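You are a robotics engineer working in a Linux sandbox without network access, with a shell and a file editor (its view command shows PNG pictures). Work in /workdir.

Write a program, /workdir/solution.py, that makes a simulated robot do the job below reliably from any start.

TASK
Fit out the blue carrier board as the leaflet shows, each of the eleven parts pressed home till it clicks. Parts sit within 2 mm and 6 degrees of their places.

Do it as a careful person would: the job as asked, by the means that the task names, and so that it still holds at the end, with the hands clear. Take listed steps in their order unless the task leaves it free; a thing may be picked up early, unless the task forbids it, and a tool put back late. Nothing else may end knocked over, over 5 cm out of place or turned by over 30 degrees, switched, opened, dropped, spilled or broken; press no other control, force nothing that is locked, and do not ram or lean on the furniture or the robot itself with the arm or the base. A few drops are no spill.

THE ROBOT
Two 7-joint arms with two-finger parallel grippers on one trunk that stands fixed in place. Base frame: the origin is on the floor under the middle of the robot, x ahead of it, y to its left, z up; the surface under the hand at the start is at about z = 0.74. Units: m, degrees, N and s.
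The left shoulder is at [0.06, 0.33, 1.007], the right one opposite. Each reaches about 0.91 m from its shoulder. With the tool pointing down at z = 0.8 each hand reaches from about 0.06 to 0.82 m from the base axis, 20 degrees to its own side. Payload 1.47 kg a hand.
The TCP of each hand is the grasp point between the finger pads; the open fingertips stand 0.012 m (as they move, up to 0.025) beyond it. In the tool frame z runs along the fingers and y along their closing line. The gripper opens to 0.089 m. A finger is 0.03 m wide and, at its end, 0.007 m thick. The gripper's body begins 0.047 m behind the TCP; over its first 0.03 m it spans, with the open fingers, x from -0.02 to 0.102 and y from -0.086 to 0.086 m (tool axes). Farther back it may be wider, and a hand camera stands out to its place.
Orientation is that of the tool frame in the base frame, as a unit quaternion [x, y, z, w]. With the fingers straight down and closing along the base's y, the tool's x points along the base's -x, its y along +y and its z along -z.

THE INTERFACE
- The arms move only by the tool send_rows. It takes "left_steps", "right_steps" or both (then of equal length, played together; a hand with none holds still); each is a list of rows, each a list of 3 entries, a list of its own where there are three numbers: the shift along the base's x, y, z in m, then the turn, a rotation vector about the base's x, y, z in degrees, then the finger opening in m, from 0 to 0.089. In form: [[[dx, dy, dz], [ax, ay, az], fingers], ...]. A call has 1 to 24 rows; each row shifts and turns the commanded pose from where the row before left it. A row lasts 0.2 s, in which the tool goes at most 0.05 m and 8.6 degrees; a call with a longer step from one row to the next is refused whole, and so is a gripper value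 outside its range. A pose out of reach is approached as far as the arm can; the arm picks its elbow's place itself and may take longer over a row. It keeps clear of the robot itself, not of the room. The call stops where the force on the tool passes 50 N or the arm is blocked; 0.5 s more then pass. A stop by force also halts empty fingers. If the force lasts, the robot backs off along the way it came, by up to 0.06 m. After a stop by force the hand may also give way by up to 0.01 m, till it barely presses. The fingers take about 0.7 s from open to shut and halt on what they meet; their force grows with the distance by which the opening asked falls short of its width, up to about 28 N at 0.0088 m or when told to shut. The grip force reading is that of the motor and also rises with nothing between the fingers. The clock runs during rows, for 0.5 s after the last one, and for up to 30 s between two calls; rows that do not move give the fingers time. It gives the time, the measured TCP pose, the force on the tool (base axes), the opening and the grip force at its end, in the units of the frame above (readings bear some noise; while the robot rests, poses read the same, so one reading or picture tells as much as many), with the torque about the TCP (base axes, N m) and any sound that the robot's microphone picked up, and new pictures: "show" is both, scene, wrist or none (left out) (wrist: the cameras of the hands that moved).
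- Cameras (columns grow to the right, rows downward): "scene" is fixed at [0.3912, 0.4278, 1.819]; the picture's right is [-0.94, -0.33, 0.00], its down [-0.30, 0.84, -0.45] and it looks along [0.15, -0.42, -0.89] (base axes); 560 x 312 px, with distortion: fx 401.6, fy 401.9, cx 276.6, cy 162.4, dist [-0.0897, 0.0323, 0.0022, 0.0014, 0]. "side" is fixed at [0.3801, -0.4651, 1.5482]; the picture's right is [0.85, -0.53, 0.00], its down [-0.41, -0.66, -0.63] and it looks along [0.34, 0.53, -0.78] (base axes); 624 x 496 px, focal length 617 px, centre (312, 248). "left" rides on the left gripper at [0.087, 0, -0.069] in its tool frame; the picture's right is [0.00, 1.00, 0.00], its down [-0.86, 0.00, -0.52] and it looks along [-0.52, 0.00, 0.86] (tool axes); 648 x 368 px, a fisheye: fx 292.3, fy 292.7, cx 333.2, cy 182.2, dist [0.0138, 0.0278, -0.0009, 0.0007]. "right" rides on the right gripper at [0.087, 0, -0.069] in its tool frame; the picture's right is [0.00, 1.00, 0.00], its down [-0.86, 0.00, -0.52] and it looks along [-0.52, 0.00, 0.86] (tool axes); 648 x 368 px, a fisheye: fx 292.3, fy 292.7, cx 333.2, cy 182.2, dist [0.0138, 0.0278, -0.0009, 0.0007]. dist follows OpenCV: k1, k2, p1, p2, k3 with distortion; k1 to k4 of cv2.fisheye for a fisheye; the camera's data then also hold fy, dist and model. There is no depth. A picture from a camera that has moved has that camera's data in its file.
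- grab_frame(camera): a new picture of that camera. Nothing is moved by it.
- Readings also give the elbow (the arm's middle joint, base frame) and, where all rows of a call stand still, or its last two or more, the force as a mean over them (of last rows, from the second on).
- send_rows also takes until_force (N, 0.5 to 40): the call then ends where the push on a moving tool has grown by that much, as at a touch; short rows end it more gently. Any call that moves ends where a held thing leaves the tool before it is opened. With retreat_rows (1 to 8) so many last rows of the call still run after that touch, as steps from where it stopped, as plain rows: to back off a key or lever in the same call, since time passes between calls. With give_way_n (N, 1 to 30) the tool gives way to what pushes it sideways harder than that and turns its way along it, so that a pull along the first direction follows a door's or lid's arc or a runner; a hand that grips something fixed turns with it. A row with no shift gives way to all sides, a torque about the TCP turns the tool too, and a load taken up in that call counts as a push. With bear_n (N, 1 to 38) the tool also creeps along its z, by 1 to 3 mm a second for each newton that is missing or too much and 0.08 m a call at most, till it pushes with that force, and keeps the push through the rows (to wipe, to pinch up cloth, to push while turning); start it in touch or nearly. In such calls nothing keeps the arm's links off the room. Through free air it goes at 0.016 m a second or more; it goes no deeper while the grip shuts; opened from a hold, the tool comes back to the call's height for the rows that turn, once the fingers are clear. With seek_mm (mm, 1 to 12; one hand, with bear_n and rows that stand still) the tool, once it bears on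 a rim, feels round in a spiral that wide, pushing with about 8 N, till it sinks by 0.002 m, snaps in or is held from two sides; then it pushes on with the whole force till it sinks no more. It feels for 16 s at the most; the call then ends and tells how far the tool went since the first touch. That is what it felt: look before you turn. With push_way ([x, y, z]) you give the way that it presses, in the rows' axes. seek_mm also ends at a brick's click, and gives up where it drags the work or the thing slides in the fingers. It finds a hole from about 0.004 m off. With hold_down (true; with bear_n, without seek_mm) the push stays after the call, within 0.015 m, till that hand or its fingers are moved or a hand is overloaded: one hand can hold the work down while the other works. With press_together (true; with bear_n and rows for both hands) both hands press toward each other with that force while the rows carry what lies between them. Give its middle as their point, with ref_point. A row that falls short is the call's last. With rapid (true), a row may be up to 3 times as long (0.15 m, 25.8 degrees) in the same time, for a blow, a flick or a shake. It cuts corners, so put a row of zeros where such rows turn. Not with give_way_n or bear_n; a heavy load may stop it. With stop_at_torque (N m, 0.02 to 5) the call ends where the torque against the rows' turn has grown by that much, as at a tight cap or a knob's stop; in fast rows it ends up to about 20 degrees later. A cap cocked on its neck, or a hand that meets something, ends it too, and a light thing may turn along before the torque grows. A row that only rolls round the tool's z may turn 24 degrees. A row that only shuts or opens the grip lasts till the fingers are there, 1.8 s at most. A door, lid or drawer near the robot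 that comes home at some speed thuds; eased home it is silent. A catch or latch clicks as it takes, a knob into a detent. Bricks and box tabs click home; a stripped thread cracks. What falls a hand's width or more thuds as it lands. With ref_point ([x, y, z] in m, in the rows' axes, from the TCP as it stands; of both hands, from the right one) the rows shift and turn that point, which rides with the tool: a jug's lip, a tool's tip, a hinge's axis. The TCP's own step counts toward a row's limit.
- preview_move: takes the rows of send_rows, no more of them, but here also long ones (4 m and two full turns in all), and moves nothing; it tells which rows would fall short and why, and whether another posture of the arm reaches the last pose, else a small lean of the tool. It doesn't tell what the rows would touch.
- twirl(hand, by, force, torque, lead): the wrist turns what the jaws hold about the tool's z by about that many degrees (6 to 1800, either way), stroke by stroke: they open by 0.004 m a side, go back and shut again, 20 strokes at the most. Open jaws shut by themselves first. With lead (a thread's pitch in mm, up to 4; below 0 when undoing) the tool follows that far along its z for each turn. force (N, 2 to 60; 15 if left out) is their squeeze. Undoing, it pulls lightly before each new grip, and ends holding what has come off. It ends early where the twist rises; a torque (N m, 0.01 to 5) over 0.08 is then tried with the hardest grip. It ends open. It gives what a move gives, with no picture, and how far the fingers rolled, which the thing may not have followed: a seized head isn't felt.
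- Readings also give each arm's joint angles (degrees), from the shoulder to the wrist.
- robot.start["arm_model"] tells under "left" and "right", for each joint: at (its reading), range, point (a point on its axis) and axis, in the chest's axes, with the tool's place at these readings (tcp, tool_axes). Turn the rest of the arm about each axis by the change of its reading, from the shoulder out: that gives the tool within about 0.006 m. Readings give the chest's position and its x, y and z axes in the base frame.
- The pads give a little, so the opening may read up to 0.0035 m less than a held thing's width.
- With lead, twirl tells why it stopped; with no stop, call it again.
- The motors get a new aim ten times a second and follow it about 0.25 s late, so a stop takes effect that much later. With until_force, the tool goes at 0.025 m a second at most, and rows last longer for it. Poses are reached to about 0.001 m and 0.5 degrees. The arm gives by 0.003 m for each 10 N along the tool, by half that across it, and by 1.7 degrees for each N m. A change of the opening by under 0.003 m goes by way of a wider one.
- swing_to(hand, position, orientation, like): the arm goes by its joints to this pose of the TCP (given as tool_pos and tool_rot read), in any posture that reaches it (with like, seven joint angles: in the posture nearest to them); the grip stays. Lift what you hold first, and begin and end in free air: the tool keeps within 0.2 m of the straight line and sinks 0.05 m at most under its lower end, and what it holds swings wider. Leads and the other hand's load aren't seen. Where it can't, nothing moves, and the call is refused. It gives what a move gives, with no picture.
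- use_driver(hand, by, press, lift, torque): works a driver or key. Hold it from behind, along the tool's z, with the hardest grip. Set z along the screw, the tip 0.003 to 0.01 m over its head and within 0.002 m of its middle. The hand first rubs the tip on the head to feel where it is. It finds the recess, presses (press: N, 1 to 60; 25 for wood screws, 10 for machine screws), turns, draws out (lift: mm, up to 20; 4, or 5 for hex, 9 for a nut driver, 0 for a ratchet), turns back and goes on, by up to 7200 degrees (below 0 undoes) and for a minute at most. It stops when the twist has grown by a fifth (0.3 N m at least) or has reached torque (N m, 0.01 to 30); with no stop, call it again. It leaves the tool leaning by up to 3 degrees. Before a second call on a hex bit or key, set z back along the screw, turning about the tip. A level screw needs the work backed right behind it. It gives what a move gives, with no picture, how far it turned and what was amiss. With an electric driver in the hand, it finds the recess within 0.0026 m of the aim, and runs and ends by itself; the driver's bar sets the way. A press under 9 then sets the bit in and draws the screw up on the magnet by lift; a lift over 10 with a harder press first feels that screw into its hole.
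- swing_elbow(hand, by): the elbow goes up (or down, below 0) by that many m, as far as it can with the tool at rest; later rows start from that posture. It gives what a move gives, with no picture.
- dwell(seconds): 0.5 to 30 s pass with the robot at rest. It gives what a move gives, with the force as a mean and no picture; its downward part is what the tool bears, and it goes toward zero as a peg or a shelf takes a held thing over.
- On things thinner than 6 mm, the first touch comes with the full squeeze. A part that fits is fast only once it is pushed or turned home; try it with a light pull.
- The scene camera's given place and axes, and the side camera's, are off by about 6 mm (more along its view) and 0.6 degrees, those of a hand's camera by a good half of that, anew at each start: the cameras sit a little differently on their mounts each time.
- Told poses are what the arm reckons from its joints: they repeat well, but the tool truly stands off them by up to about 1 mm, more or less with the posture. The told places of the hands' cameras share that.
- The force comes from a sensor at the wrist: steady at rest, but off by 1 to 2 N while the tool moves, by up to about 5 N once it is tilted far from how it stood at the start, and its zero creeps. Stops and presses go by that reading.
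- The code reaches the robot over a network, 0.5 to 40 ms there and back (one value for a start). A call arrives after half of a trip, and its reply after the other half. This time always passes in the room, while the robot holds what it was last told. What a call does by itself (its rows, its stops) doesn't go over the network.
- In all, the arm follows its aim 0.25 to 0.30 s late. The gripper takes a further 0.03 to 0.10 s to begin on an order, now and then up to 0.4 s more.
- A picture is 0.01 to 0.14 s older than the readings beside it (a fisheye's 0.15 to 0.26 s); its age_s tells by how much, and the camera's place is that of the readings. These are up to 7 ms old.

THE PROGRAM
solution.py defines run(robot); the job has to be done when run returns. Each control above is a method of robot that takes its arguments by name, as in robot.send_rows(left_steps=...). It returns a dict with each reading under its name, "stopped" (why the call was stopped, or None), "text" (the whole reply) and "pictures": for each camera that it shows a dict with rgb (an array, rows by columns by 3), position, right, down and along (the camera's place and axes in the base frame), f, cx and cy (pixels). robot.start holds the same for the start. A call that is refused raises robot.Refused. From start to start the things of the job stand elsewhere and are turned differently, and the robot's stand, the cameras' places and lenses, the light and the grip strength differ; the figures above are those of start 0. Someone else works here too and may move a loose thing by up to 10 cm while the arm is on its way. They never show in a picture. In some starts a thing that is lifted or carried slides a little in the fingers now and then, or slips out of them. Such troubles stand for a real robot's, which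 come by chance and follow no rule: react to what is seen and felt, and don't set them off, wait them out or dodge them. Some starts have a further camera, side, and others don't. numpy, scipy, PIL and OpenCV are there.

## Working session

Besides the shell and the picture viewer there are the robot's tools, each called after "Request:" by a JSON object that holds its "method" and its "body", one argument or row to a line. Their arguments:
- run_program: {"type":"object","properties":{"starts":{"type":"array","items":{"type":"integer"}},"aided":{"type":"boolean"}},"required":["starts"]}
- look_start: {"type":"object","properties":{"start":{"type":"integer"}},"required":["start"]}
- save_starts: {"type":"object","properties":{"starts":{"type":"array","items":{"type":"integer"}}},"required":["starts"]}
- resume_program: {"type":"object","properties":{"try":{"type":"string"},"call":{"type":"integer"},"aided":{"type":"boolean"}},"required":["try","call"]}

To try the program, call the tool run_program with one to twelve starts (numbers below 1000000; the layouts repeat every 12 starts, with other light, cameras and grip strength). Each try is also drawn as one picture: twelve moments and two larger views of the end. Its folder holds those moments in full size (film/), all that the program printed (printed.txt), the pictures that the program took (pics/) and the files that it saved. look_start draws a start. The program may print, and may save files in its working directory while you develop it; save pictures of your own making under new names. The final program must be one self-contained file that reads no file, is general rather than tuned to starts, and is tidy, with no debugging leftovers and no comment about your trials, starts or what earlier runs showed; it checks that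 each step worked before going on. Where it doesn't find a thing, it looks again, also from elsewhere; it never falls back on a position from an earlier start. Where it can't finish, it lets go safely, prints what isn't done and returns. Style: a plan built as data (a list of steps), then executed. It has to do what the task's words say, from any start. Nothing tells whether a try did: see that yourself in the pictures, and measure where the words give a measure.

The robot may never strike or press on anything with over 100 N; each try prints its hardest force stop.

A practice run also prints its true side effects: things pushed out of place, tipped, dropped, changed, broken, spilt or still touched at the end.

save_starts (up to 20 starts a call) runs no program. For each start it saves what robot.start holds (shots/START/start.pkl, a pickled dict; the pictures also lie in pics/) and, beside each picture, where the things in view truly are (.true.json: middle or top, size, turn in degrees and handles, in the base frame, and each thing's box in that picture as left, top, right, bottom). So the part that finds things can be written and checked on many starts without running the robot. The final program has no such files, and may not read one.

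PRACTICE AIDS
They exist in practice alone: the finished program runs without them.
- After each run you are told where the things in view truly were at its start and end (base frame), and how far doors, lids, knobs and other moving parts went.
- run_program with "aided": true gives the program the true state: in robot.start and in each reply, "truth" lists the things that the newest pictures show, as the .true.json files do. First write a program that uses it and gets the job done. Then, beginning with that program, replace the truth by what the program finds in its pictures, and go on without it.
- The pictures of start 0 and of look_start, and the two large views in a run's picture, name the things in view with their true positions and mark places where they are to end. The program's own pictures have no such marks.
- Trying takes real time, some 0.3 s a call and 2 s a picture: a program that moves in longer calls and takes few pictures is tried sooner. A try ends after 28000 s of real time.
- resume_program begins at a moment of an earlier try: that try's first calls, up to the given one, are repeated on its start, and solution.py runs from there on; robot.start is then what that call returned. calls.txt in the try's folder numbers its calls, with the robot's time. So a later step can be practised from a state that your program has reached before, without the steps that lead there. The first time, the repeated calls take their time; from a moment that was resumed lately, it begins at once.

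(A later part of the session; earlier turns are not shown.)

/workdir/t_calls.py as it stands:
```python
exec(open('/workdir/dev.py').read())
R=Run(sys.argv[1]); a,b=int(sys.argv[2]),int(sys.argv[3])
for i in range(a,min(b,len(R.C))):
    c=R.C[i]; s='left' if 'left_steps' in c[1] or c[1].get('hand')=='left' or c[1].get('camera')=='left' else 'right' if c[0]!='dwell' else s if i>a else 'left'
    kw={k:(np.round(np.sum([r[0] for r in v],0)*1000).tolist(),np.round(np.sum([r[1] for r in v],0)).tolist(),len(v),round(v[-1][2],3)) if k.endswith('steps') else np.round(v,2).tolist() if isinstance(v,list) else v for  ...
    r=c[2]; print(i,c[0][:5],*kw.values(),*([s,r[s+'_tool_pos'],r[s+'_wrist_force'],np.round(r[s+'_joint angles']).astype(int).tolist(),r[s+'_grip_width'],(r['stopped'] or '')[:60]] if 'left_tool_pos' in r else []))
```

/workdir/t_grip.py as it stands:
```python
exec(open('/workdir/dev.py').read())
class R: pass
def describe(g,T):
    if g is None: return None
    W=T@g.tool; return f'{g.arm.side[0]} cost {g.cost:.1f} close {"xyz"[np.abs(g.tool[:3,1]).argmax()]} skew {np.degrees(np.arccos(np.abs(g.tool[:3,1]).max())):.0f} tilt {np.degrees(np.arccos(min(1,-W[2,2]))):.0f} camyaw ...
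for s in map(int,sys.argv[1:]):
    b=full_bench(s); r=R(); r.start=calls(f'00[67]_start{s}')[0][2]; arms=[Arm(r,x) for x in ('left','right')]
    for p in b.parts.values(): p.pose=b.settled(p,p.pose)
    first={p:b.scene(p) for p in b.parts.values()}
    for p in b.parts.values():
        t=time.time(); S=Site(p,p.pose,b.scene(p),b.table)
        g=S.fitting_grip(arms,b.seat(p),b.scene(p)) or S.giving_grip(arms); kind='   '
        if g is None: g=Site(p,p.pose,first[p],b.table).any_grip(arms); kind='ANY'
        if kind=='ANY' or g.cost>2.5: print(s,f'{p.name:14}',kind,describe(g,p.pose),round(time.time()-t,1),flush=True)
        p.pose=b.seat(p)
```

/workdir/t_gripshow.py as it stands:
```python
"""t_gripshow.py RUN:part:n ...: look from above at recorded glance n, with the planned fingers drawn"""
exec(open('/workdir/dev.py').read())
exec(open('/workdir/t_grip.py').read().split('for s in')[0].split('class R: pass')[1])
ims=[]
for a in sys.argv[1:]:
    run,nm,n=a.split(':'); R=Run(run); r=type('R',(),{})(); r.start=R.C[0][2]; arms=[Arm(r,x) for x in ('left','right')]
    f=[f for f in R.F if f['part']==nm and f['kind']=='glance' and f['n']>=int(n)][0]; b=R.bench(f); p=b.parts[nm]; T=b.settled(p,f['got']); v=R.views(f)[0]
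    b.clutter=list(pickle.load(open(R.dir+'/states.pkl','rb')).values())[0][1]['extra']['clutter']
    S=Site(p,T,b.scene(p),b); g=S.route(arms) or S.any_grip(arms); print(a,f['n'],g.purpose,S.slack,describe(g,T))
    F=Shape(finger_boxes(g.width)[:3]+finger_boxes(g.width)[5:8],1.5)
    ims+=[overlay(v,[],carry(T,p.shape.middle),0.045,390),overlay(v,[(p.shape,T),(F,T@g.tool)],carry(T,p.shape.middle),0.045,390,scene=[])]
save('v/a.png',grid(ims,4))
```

Request:
{"method": "run_program", "body": {
  "starts": [540,541,542,543,544,545,546,547,548,549,550,551],
  "aided": false
}}

```text
start 540: the program ran to its end; ended at 866 s after 592 calls; force stops 0; side effects: none; picture: runs/027_start540/film.png
truly, at the start (base frame, m): red node module middle [0.761, 0.15, 0.77], turned -89.0 degrees; yellow node module middle [0.665, 0.191, 0.77], turned -89.0 degrees; green node module middle [0.76, 0.192, 0.77], turned -89.0 degrees; orange node module middle [0.666, 0.149, 0.77], turned -89.0 degrees; clock card middle [0.717, -0.14, 0.765], turned -93.0 degrees; purple radio stick middle [0.715, -0.182, 0.767], turned -93.0 degrees; power module middle [0.793, -0.039, 0.746], turned 66.0 degrees; grey relay middle [0.691, 0.225, 0.748], turned 64.0 degrees; red fuse middle [0.482, -0.148, 0.743], turned -141.0 degrees; blue fuse middle [0.48, 0.028, 0.743], turned -51.0 degrees; copper chip cooler middle [0.454, 0.099, 0.749], turned -173.0 degrees; yellow deck middle [0.577, -0.28, 0.757], turned -93.0 degrees; yellow patch lead middle [0.58, 0.283, 0.743]; card holder middle [0.676, -0.159, 0.747], turned -93.0 degrees; red patch lead middle [0.579, 0.367, 0.743]; module holder middle [0.668, 0.17, 0.747], turned -89.0 degrees
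truly, at the end (base frame, m): red node module middle [0.707, 0.07, 0.786], turned -90.0 degrees; yellow node module middle [0.707, 0.03, 0.786], turned -90.0 degrees; green node module middle [0.707, -0.01, 0.786], turned -90.0 degrees; orange node module middle [0.707, -0.05, 0.786], turned -90.0 degrees; clock card middle [0.59, -0.01, 0.78], turned -90.0 degrees; purple radio stick middle [0.59, -0.05, 0.783], turned -90.0 degrees; power module middle [0.553, 0.07, 0.782], turned -90.0 degrees; grey relay middle [0.545, 0.03, 0.78], turned -90.0 degrees; red fuse middle [0.545, -0.01, 0.775], turned -90.0 degrees; blue fuse middle [0.545, -0.05, 0.775], turned 90.0 degrees; copper chip cooler middle [0.587, 0.036, 0.771], turned 90.0 degrees; green deck middle [0.577, -0.432, 0.757], turned -92.0 degrees; green patch lead middle [0.579, 0.538, 0.743]; red patch lead middle [0.579, 0.367, 0.743]; stack base middle [0.587, -0.61, 0.75], turned -90.0 degrees; yellow patch lead middle [0.58, 0.283, 0.743]
All eleven parts are home.

start 541: the program ran to its end; ended at 817 s after 539 calls; force stops 0; side effects: none; picture: runs/027_start541/film.png
truly, at the start (base frame, m): red node module middle [0.78, 0.092, 0.77], turned -92.0 degrees; yellow node module middle [0.687, 0.138, 0.77], turned -92.0 degrees; green node module middle [0.781, 0.134, 0.77], turned -92.0 degrees; orange node module middle [0.685, 0.096, 0.77], turned -92.0 degrees; clock card middle [0.714, -0.185, 0.765], turned -92.0 degrees; purple radio stick middle [0.713, -0.227, 0.767], turned -92.0 degrees; power module middle [0.498, -0.09, 0.746], turned 5.0 degrees; grey relay middle [0.475, -0.001, 0.748], turned 140.0 degrees; red fuse middle [0.454, -0.221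, 0.743], turned -2.0 degrees; blue fuse middle [0.548, -0.188, 0.743], turned -123.0 degrees; copper chip cooler middle [0.438, -0.117, 0.749], turned -58.0 degrees; yellow deck middle [0.577, -0.33, 0.757], turned -93.0 degrees; green deck middle [0.577, -0.482, 0.757], turned -92.0 degrees; card holder middle [0.673, -0.205, 0.747], turned -92.0 degrees; blue deck middle [0.717, -0.33, 0.757], turned -87.0 degrees; green patch lead middle [0.579, 0.488, 0.743]
truly, at the end (base frame, m): red node module middle [0.707, 0.02, 0.786], turned -90.0 degrees; yellow node module middle [0.706, -0.02, 0.787], turned -90.0 degrees; green node module middle [0.707, -0.06, 0.786], turned -90.0 degrees; orange node module middle [0.707, -0.1, 0.786], turned -90.0 degrees; clock card middle [0.59, -0.06, 0.78], turned -90.0 degrees; purple radio stick middle [0.59, -0.1, 0.783], turned -90.0 degrees; power module middle [0.553, 0.02, 0.782], turned -90.0 degrees; grey relay middle [0.545, -0.02, 0.78], turned -90.0 degrees; red fuse middle [0.545, -0.06, 0.775], turned -90.0 degrees; blue fuse middle [0.545, -0.1, 0.776], turned 90.0 degrees; copper chip cooler middle [0.587, -0.014, 0.771], turned -90.0 degrees; green deck middle [0.577, -0.482, 0.757], turned -92.0 degrees; green patch lead middle [0.579, 0.488, 0.743]; blue patch lead middle [0.579, 0.402, 0.743]; yellow deck middle [0.577, -0.33, 0.757], turned -93.0 degrees; red patch lead middle [0.579, 0.317, 0.743]
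REFUSED swing_to it found no way there; nothing moved
All eleven parts are home.

start 542: the simulator could not run this start; take another

start 543: the simulator could not run this start; take another

start 544: the program ran to its end; ended at 965 s after 635 calls; force stops 0; side effects: none; picture: runs/027_start544/film.png
truly, at the start (base frame, m): red node module middle [0.72, 0.197, 0.77], turned -92.0 degrees; yellow node module middle [0.627, 0.243, 0.77], turned -92.0 degrees; green node module middle [0.722, 0.239, 0.77], turned -92.0 degrees; orange node module middle [0.625, 0.201, 0.77], turned -92.0 degrees; clock card middle [0.677, -0.08, 0.765], turned -86.0 degrees; purple radio stick middle [0.68, -0.122, 0.767], turned -86.0 degrees; power module middle [0.402, 0.117, 0.746], turned -176.0 degrees; grey relay middle [0.727, 0.047, 0.748], turned 163.0 degrees; red fuse middle [0.716, 0.004, 0.743], turned -27.0 degrees; blue fuse middle [0.455, 0.031, 0.743], turned -4.0 degrees; copper chip cooler middle [0.392, -0.016, 0.749], turned 109.0 degrees; yellow patch lead middle [0.53, 0.333, 0.743]; module holder middle [0.629, 0.222, 0.747], turned -92.0 degrees; yellow patch plug middle [0.621, 0.311, 0.746], turned -90.0 degrees; yellow patch plug middle [0.621, 0.354, 0.746], turned -90.0 degrees; red patch lead middle [0.529, 0.417, 0.743]
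truly, at the end (base frame, m): red node module middle [0.657, 0.12, 0.787], turned -90.0 degrees; yellow node module middle [0.657, 0.08, 0.786], turned -90.0 degrees; green node module middle [0.657, 0.04, 0.787], turned -90.0 degrees; orange node module middle [0.657, 0.0, 0.786], turned -90.0 degrees; clock card middle [0.54, 0.04, 0.781], turned -90.0 degrees; purple radio stick middle [0.54, 0.0, 0.783], turned -90.0 degrees; power module middle [0.503, 0.12, 0.782], turned -90.0 degrees; grey relay middle [0.495, 0.08, 0.78], turned -90.0 degrees; red fuse middle [0.495, 0.04, 0.776], turned 90.0 degrees; blue fuse middle [0.495, 0.0, 0.775], turned 90.0 degrees; copper chip cooler middle [0.537, 0.086, 0.771], turned 90.0 degrees; blue patch lead middle [0.529, 0.502, 0.743]; red patch lead middle [0.529, 0.417, 0.743]; green deck middle [0.527, -0.382, 0.757], turned -92.0 degrees; stack base middle [0.537, -0.56, 0.75], turned -90.0 degrees; green patch lead middle [0.53, 0.588, 0.743]
the fingers did not get down to the power module
REFUSED swing_to it found no way there; nothing moved
All eleven parts are home.

start 545: the program ran to its end; ended at 936 s after 622 calls; force stops 0; side effects: none; picture: runs/027_start545/film.png
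truly, at the start (base frame, m): red node module middle [0.717, 0.053, 0.77], turned -90.0 degrees; yellow node module middle [0.622, 0.095, 0.77], turned -90.0 degrees; green node module middle [0.717, 0.095, 0.77], turned -90.0 degrees; orange node module middle [0.622, 0.053, 0.77], turned -90.0 degrees; clock card middle [0.669, -0.233, 0.765], turned -87.0 degrees; purple radio stick middle [0.671, -0.274, 0.767], turned -87.0 degrees; power module middle [0.585, 0.022, 0.752], turned -90.0 degrees; grey relay middle [0.35, -0.014, 0.748], turned 105.0 degrees; red fuse middle [0.396, -0.253, 0.743], turned 23.0 degrees; blue fuse middle [0.738, -0.078, 0.743], turned 151.0 degrees; copper chip cooler middle [0.433, -0.057, 0.749], turned -113.0 degrees; card holder middle [0.63, -0.256, 0.747], turned -87.0 degrees; yellow deck middle [0.527, -0.38, 0.757], turned -93.0 degrees; blue deck middle [0.667, -0.38, 0.757], turned -87.0 degrees; green deck middle [0.527, -0.532, 0.757], turned -92.0 degrees; roof fan middle [0.787, -0.41, 0.75], turned -82.0 degrees
truly, at the end (base frame, m): red node module middle [0.657, -0.03, 0.787], turned -90.0 degrees; yellow node module middle [0.657, -0.07, 0.787], turned -90.0 degrees; green node module middle [0.657, -0.11, 0.786], turned -90.0 degrees; orange node module middle [0.657, -0.15, 0.786], turned -90.0 degrees; clock card middle [0.54, -0.11, 0.78], turned -90.0 degrees; purple radio stick middle [0.54, -0.15, 0.783], turned -90.0 degrees; power module middle [0.503, -0.03, 0.781], turned -90.0 degrees; grey relay middle [0.495, -0.07, 0.78], turned -90.0 degrees; red fuse middle [0.495, -0.11, 0.776], turned -90.0 degrees; blue fuse middle [0.494, -0.15, 0.775], turned 90.0 degrees; copper chip cooler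 middle [0.537, -0.064, 0.771], turned -90.0 degrees; green patch lead middle [0.529, 0.438, 0.743]; green deck middle [0.527, -0.532, 0.757], turned -92.0 degrees; yellow deck middle [0.527, -0.38, 0.757], turned -93.0 degrees; blue patch lead middle [0.529, 0.352, 0.743]; red patch lead middle [0.529, 0.267, 0.743]
REFUSED swing_to it found no way there; nothing moved
All eleven parts are home.

start 546: the simulator could not run this start; take another

start 547: the program ran to its end; ended at 1853 s after 1049 calls; force stops 0; side effects: none; picture: runs/027_start547/film.png
truly, at the start (base frame, m): red node module middle [0.694, 0.162, 0.77], turned -84.0 degrees; yellow node module middle [0.595, 0.195, 0.77], turned -84.0 degrees; green node module middle [0.689, 0.204, 0.77], turned -84.0 degrees; orange node module middle [0.599, 0.153, 0.77], turned -84.0 degrees; clock card middle [0.626, -0.143, 0.765], turned -91.0 degrees; purple radio stick middle [0.625, -0.184, 0.767], turned -91.0 degrees; power module middle [0.738, 0.055, 0.746], turned 155.0 degrees; grey relay middle [0.435, 0.082, 0.748], turned -6.0 degrees; red fuse middle [0.46, -0.026, 0.743], turned 53.0 degrees; blue fuse middle [0.749, -0.079, 0.743], turned 60.0 degrees; copper chip cooler middle [0.428, -0.19, 0.749], turned 7.0 degrees; card holder middle [0.586, -0.163, 0.747], turned -91.0 degrees; yellow deck middle [0.527, -0.28, 0.757], turned -93.0 degrees; module holder middle [0.599, 0.174, 0.747], turned -84.0 degrees; yellow patch lead middle [0.53, 0.283, 0.743]; yellow patch plug middle [0.621, 0.261, 0.746], turned -90.0 degrees
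truly, at the end (base frame, m): red node module middle [0.657, 0.07, 0.786], turned -90.0 degrees; yellow node module middle [0.657, 0.03, 0.786], turned -90.0 degrees; green node module middle [0.657, -0.01, 0.786], turned -90.0 degrees; orange node module middle [0.657, -0.05, 0.786], turned -90.0 degrees; clock card middle [0.54, -0.01, 0.78], turned -90.0 degrees; purple radio stick middle [0.54, -0.05, 0.783], turned -90.0 degrees; power module middle [0.503, 0.07, 0.782], turned -90.0 degrees; grey relay middle [0.495, 0.03, 0.78], turned -90.0 degrees; red fuse middle [0.485, -0.002, 0.743], turned 121.0 degrees; blue fuse middle [0.495, -0.05, 0.775], turned -90.0 degrees; copper chip cooler middle [0.537, 0.036, 0.771], turned 90.0 degrees; blue patch lead middle [0.529, 0.452, 0.743]; green deck middle [0.527, -0.432, 0.757], turned -92.0 degrees; green patch lead middle [0.529, 0.538, 0.743]; red patch lead middle [0.529, 0.367, 0.743]; stack base middle [0.537, -0.61, 0.75], turned -90.0 degrees
REFUSED swing_to it found no way there; nothing moved
the fingers did not close on the red fuse
red fuse: 0.00 False [ 0.4578 -0.029   0.7426]
red fuse: 0.00 False [ 0.4578 -0.029   0.7426]
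red fuse: 0.06 False [ 0.4578 -0.029   0.7426]
red fuse: 0.00 False [ 0.4578 -0.029   0.7426]
red fuse: 0.09 False [0.5355 0.0313 0.7716]
the red fuse is not to be seen
red fuse: 0.00 False [0.5355 0.0313 0.7716]
red fuse: 0.00 False [0.5355 0.0313 0.7716]
red fuse: 0.00 False [0.5355 0.0313 0.7716]
red fuse: 0.00 False [0.5355 0.0313 0.7716]
red fuse: 0.00 False [0.5355 0.0313 0.7716]
the red fuse is not to be seen
red fuse: 0.00 False [0.5355 0.0313 0.7716]
red fuse: 0.00 False [0.5355 0.0313 0.7716]
red fuse: 0.06 False [0.5355 0.0313 0.7716]
red fuse: 0.00 False [0.5355 0.0313 0.7716]
red fuse: 0.00 False [0.5355 0.0313 0.7716]
the red fuse is not to be seen
Not finished: the red fuse could not be fitted. Still to fit: red fuse

start 548: the program ran to its end; ended at 811 s after 557 calls; force stops 0; side effects: none; picture: runs/027_start548/film.png
truly, at the start (base frame, m): red node module middle [0.717, 0.103, 0.77], turned -90.0 degrees; yellow node module middle [0.622, 0.145, 0.77], turned -90.0 degrees; green node module middle [0.717, 0.145, 0.77], turned -90.0 degrees; orange node module middle [0.622, 0.103, 0.77], turned -90.0 degrees; clock card middle [0.637, -0.192, 0.765], turned -98.0 degrees; purple radio stick middle [0.631, -0.233, 0.767], turned -98.0 degrees; power module middle [0.416, 0.126, 0.746], turned -17.0 degrees; grey relay middle [0.437, 0.025, 0.748], turned 132.0 degrees; red fuse middle [0.411, -0.141, 0.743], turned 59.0 degrees; blue fuse middle [0.387, -0.084, 0.743], turned -14.0 degrees; copper chip cooler middle [0.383, 0.049, 0.749], turned -21.0 degrees; yellow patch lead middle [0.53, 0.233, 0.743]; red patch lead middle [0.529, 0.317, 0.743]; yellow patch plug middle [0.621, 0.211, 0.746], turned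 -90.0 degrees; module holder middle [0.624, 0.124, 0.747], turned -90.0 degrees; yellow patch plug middle [0.621, 0.254, 0.746], turned -90.0 degrees
truly, at the end (base frame, m): red node module middle [0.657, 0.02, 0.786], turned -90.0 degrees; yellow node module middle [0.657, -0.02, 0.787], turned -90.0 degrees; green node module middle [0.657, -0.06, 0.787], turned -90.0 degrees; orange node module middle [0.657, -0.1, 0.787], turned -90.0 degrees; clock card middle [0.54, -0.06, 0.781], turned -90.0 degrees; purple radio stick middle [0.54, -0.1, 0.783], turned -90.0 degrees; power module middle [0.503, 0.02, 0.782], turned -90.0 degrees; grey relay middle [0.495, -0.02, 0.78], turned -90.0 degrees; red fuse middle [0.495, -0.06, 0.776], turned -90.0 degrees; blue fuse middle [0.495, -0.1, 0.775], turned -90.0 degrees; copper chip cooler middle [0.537, -0.014, 0.771], turned -90.0 degrees; green deck middle [0.527, -0.482, 0.757], turned -92.0 degrees; green patch lead middle [0.529, 0.488, 0.743]; blue patch lead middle [0.529, 0.402, 0.743]; yellow deck middle [0.527, -0.33, 0.757], turned -93.0 degrees; red patch lead middle [0.529, 0.317, 0.743]
All eleven parts are home.

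start 549: the simulator could not run this start; take another

start 550: the simulator could not run this start; take another

start 551: the simulator could not run this start; take another
```

```bash
cd /workdir; cp sol_024.py solution.py; df -h /workdir /tmp | cat; free -g; du -sh runs; ls runs | grep 027; ls -la runs/027_start54[236] 2>/dev/null | head -30; grep -v '^     ' runs/027_start547/log.txt | grep -n "red fuse" -A3 | cut -c1-170 | head -50; for r in 023_start319 022_start207 020_start103; do echo $r; grep -v '^     ' runs/$r/log.txt | grep "fit red fuse" -A12 | cut -c1-150; done
```

```text
Filesystem      Size  Used Avail Use% Mounted on
/dev/vda        252G  8.6G   73G  11% /
/dev/vda        252G  8.6G   73G  11% /
               total        used        free      shared  buff/cache   available
Mem:               3           0           3           0           0           3
Swap:              0           0           0
7.0G	runs
027_start540
027_start541
027_start542
027_start543
027_start544
027_start545
027_start546
027_start547
027_start548
027_start549
027_start550
027_start551
runs/027_start542:
total 12252
drwxr-xr-x  4 agent agent     4096 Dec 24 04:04 .
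drwxr-xr-x 97 agent agent     4096 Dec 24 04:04 ..
drwxr-xr-x  2 agent agent     4096 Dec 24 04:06 .link
-rw-r--r--  1 agent agent 12298127 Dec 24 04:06 calls.pkl
-rw-r--r--  1 agent agent   119094 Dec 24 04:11 fits.pkl
-rw-r--r--  1 agent agent      350 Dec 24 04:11 log.txt
drwxr-xr-x  2 agent agent     4096 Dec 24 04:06 pics
-rw-r--r--  1 agent agent        0 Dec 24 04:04 printed.txt
-rw-r--r--  1 agent agent   100768 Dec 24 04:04 solution.py

runs/027_start543:
total 12268
drwxr-xr-x  4 agent agent     4096 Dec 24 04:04 .
drwxr-xr-x 97 agent agent     4096 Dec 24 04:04 ..
drwxr-xr-x  2 agent agent     4096 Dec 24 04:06 .link
-rw-r--r--  1 agent agent 12298191 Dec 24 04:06 calls.pkl
-rw-r--r--  1 agent agent   136801 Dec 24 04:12 fits.pkl
-rw-r--r--  1 agent agent      391 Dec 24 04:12 log.txt
drwxr-xr-x  2 agent agent     4096 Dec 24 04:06 pics
-rw-r--r--  1 agent agent        0 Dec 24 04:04 printed.txt
-rw-r--r--  1 agent agent   100768 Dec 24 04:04 solution.py

runs/027_start546:
total 12252
drwxr-xr-x  4 agent agent     4096 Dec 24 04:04 .
drwxr-xr-x 97 agent agent     4096 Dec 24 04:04 ..
drwxr-xr-x  2 agent agent     4096 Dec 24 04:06 .link
-rw-r--r--  1 agent agent 12297726 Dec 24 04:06 calls.pkl
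13:red fuse: 0.57 True [ 0.458  -0.0291  0.7426]
14-bring_out cooler
15-  [call 63 t 74 real 1016]
16-bring_out relay
--
26:bring_out red fuse
27-  [call 103 t 147 real 1105]
28-fit red module
29-  [call 103 t 147 real 1122]
--
115:fit red fuse
116-  [call 541 t 833 real 2016]
117-  seen from above: 0.58 0.56 0.58 0.56 [-0.2  0.  -0.  -0.1 -0.1  0.8]
118-  right grip put_down 4.9 play 2 [-0.2 -0.2  0.1  0.1 -0.   0. ]
--
120:the fingers did not close on the red fuse
121:red fuse: 0.00 False [ 0.4578 -0.029   0.7426]
122:red fuse: 0.00 False [ 0.4578 -0.029   0.7426]
123:red fuse: 0.06 False [ 0.4578 -0.029   0.7426]
124:red fuse: 0.00 False [ 0.4578 -0.029   0.7426]
125:red fuse: 0.09 False [0.5355 0.0313 0.7716]
126:the red fuse is not to be seen
127:red fuse: 0.00 False [0.5355 0.0313 0.7716]
128:red fuse: 0.00 False [0.5355 0.0313 0.7716]
129:red fuse: 0.00 False [0.5355 0.0313 0.7716]
130:red fuse: 0.00 False [0.5355 0.0313 0.7716]
131:red fuse: 0.00 False [0.5355 0.0313 0.7716]
132:the red fuse is not to be seen
133:red fuse: 0.00 False [0.5355 0.0313 0.7716]
134:red fuse: 0.00 False [0.5355 0.0313 0.7716]
135:red fuse: 0.06 False [0.5355 0.0313 0.7716]
136:red fuse: 0.00 False [0.5355 0.0313 0.7716]
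137:red fuse: 0.00 False [0.5355 0.0313 0.7716]
138:the red fuse is not to be seen
139:Not finished: the red fuse could not be fitted. Still to fit: red fuse
023_start319
fit red fuse
  [call 539 t 723 real 1845]
  seen from above: 0.59 0.57 0.59 0.57 [-0.   0.4 -0.   0.1 -0.2  0.1]
  right grip put_down 4.9 play 2 [ 0.9 -0.2 19.8 -0.3 -0.1 -0.2]
the fingers did not get down to the red fuse
red fuse: 0.36 True [ 0.4561 -0.0292  0.7419]
  seen from above: 0.62 0.48 0.62 0.48 [ 0.1  0.4 -0.   0.2  0.2  1. ]
  right grip put_down 4.4 play 2 [ 0.4  0.9  0.5 -0.1 -0.1 -0.2]
  width 20.2 18.7 [0.1 0.4 2.8]
red fuse: 0.45 True [ 0.3892 -0.0061  0.7419]
  seen from above: 0.74 0.67 0.74 0.67 [-0.7  0.3 -0.  -0.2 -0.1 -0.2]
  left grip hand_over 2.0 play 7 [ 0.   0.4  0.4 -0.   0.   0.1]
  width 18.3 18.5 [-0.6 -0.3 -0.3]
022_start207
fit red fuse
  [call 525 t 680 real 1468]
  seen from above: 0.70 0.86 0.70 0.86 [-0.1  0.4 -0.  -0.3  0.2 -0.2]
  left grip hand_over 2.0 play 7 [ 0.8 -0.2 -0.2 -0.1  0.1  0.1]
  width 18.3 18.4 [ 1.1 -0.3  0.8]
  in the giving hand: 0.50 0.52 [-0.   2.9 -3.1 -0.7 -0.  -0.1]
  right grip press_home 0.7 play 7 [-0.   0.5 -0.3  0.2  0.1 -0. ]
  width 6.0 6.0 [-0.2 -2.6 -0.3]
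  face on: 0.56 0.75 [ 0.2 -0.   2.5 -0.  -1.   0. ]
  aim: board 0.62 [-0.2  0.1  0.6 -0.  -0.   0. ]
  red fuse seated: 0.59 0.69 [  0.    0.2  -0.4  -0.6   1.8 179.6]
check
  [call 579 t 747 real 1577]
020_start103
fit red fuse
  [call 540 t 714 real 1066]
  seen from above: 0.66 0.59 0.66 0.59 [ 0.2  0.1 -0.  -0.4 -0.6  0.9]
  right grip put_down 4.4 play 2 [ 0.2  0.2  0.5  0.1 -0.2 -0.3]
  width 20.2 19.1 [-0.3  0.3  2.8]
red fuse: 0.42 True [ 0.3859 -0.0099  0.7424]
  seen from above: 0.73 0.68 0.73 0.68 [-0.5 -0.2 -0.   0.1  0.2 -0.2]
  left grip hand_over 2.0 play 7 [ 0.4  0.2  0.2  0.1 -0.1  0.1]
  width 18.3 18.4 [0.  1.4 1.4]
  in the giving hand: 0.61 0.53 [ 0.1  3.2 -4.6  2.3 -0.  -0.1]
  right grip press_home 1.1 play 7 [ 0.  -0.5  0.1 -0.  -0.   0.1]
  width 6.0 6.4 [-0.2  0.2 -0.3]
  face on: 0.57 0.77 [-0.3  0.   2.8 -0.  -0.6  0. ]
```

```bash
cd /workdir; grep -v '^     ' runs/027_start547/log.txt | sed -n 115,121p; python3 t_calls.py 027_start547 543 575 | cut -c1-210; python3 t_gripshow.py "027_start547:red fuse:541" "023_start319:red fuse:539"
```

```text
fit red fuse
  [call 541 t 833 real 2016]
  seen from above: 0.58 0.56 0.58 0.56 [-0.2  0.  -0.  -0.1 -0.1  0.8]
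  right grip put_down 4.9 play 2 [-0.2 -0.2  0.1  0.1 -0.   0. ]
  width 23.3 0.0 [ 0.  -0.5  0.2]
the fingers did not close on the red fuse
red fuse: 0.00 False [ 0.4578 -0.029   0.7426]
543 dwell 0.5 left [0.3193, 0.4597, 0.9793] [0.3, -0.1, -0.1] [-26, -37, 0, 147, 0, 70, 4] 0.0485 
544 grab_ right
545 send_ ([-0.0, -0.0, -15.0], [-0.0, -0.0, 1.0], 1, 0.027) right [0.4494, -0.0311, 0.8054] [0.2, -1.3, 0.1] [44, 18, -7, 124, 4, 39, 6] 0.0267 
546 send_ ([0.0, 0.0, -31.0], [-0.0, 0.0, -0.0], 8, 0.027) 3.5 right [0.4492, -0.0305, 0.775] [-0.1, -0.6, 0.5] [44, 22, -6, 124, 5, 34, 5] 0.0267 
547 dwell 0.5 right [0.4492, -0.0305, 0.7751] [0.0, -0.5, 0.3] [44, 22, -6, 124, 5, 34, 5] 0.0267 
548 send_ ([0.0, -0.0, -2.0], [0.0, 0.0, 0.0], 3, 0.027) right [0.4496, -0.0312, 0.7721] [0.0, -0.7, 0.1] [44, 22, -6, 124, 5, 34, 5] 0.0267 
549 send_ ([-0.0, 0.0, -3.0], [0.0, 0.0, 0.0], 3, 0.027) right [0.4498, -0.0311, 0.7696] [0.3, -0.7, 0.5] [44, 22, -6, 124, 5, 34, 5] 0.0267 
550 send_ ([-0.0, 0.0, -3.0], [0.0, 0.0, 0.0], 3, 0.027) right [0.4497, -0.0308, 0.7674] [-0.1, -0.7, 0.2] [44, 23, -6, 124, 5, 33, 5] 0.0267 
551 send_ ([-0.0, -0.0, -2.0], [0.0, 0.0, 0.0], 3, 0.027) right [0.4494, -0.031, 0.7657] [0.0, -0.5, 0.8] [44, 23, -6, 124, 5, 33, 5] 0.0267 
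552 dwell 0.5 right [0.4494, -0.031, 0.7657] [-0.2, -0.5, 0.7] [44, 23, -6, 124, 5, 33, 5] 0.0267 
553 send_ ([0.0, 0.0, 0.0], [0.0, 0.0, 0.0], 1, 0.0) right [0.4494, -0.031, 0.7656] [0.0, -0.5, 0.2] [44, 23, -6, 124, 5, 33, 5] 0.0 
554 send_ ([0.0, 0.0, 0.0], [0.0, 0.0, 0.0], 1, 0.027) right [0.4494, -0.031, 0.7657] [0.2, -0.7, 0.5] [44, 23, -6, 124, 5, 33, 5] 0.0267 
555 send_ ([0.0, -0.0, 40.0], [0.0, 0.0, -0.0], 4, 0.027) right [0.4488, -0.0312, 0.8058] [0.2, -0.6, -0.3] [44, 18, -6, 124, 4, 39, 6] 0.0267 
556 dwell 1.0 right [0.4491, -0.0315, 0.806] [0.2, -0.8, 0.3] [44, 18, -6, 124, 4, 39, 6] 0.0267 
557 dwell 1.0 right [0.4491, -0.0315, 0.8061] [0.5, -0.7, 0.4] [44, 18, -6, 124, 4, 39, 6] 0.0267 
558 send_ ([-0.0, -1.0, 40.0], [0.0, -0.0, 0.0], 4, 0.027) right [0.4486, -0.0318, 0.8469] [0.1, -0.6, 0.5] [44, 13, -7, 122, 2, 45, 7] 0.0267 
559 send_ ([-0.0, -0.0, 19.0], [-0.0, 0.0, -0.0], 1, 0.089) right [0.4484, -0.0319, 0.8655] [-0.3, -0.6, 0.3] [44, 11, -7, 121, 2, 47, 7] 0.0887 
560 swing right [0.44, -0.03, 0.88] [32.0, 9.45, 6.23, 120.39, -1.33, 50.22, -141.0] right [0.4447, -0.0293, 0.8808] [-0.2, -0.6, 0.5] [29, 10, 9, 120, -2, 50, -140] 0.0887 
561 send_ ([0.0, 0.0, -5.0], [0.0, 0.0, 0.0], 2, 0.089) right [0.4446, -0.0291, 0.8754] [0.2, -0.5, 0.2] [29, 10, 9, 121, -2, 49, -140] 0.0887 
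562 dwell 0.5 right [0.4447, -0.029, 0.8757] [0.1, -0.8, 0.4] [29, 10, 9, 121, -2, 49, -140] 0.0887 
563 grab_ right
564 send_ ([-0.0, 0.0, 5.0], [-0.0, 0.0, -0.0], 1, 0.089) right [0.4449, -0.0293, 0.8812] [0.3, -1.1, 0.3] [29, 9, 9, 120, -2, 50, -140] 0.0887 
565 swing right [0.46, -0.02, 0.88] [34.87, 12.58, 3.59, 116.16, -1.0, 51.3, -51.0] right [0.4577, -0.0162, 0.8808] [0.3, -0.7, 0.6] [36, 13, 3, 116, 0, 51, -51] 0.0887 
566 send_ ([0.0, 0.0, -5.0], [0.0, 0.0, 0.0], 2, 0.089) right [0.4581, -0.0162, 0.8759] [0.1, -0.8, 0.6] [36, 13, 3, 116, 0, 50, -51] 0.0887 
567 dwell 0.5 right [0.4581, -0.0162, 0.876] [0.2, -0.8, 0.8] [36, 13, 3, 116, 0, 50, -51] 0.0887 
568 grab_ right
569 send_ ([0.0, 0.0, 5.0], [-0.0, 0.0, -0.0], 1, 0.089) right [0.458, -0.0161, 0.8811] [0.4, -0.9, 0.4] [36, 12, 3, 116, 0, 51, -51] 0.0887 
570 swing right [0.47, -0.03, 0.88] [37.27, 12.98, -1.1, 115.57, 0.32, 51.45, 36.0] right [0.4713, -0.0298, 0.8809] [0.7, -1.2, 0.1] [37, 13, -1, 116, 1, 51, 36] 0.0887 
571 send_ ([0.0, 0.0, -5.0], [0.0, 0.0, 0.0], 2, 0.089) right [0.4712, -0.0294, 0.8758] [0.3, -0.6, 0.3] [37, 13, -1, 116, 1, 50, 36] 0.0887 
572 dwell 0.5 right [0.4712, -0.0294, 0.876] [0.5, -0.7, 0.5] [37, 13, -1, 116, 1, 50, 36] 0.0887 
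573 grab_ right
574 send_ ([0.0, -0.0, 5.0], [0.0, -0.0, -0.0], 1, 0.089) right [0.471, -0.0297, 0.8811] [0.2, -0.9, 0.3] [37, 13, -1, 116, 1, 51, 36] 0.0887 
027_start547:red fuse:541 544 put_down 1.0 l cost 4.9 close x skew 24 tilt 0 camyaw -151 w 23/27 tcp [ -5.3 -23.3  -6.6]
023_start319:red fuse:539 542 put_down 1.0 r cost 4.9 close x skew 24 tilt 0 camyaw -151 w 23/27 tcp [ 5.3 23.3 -6.6]
```

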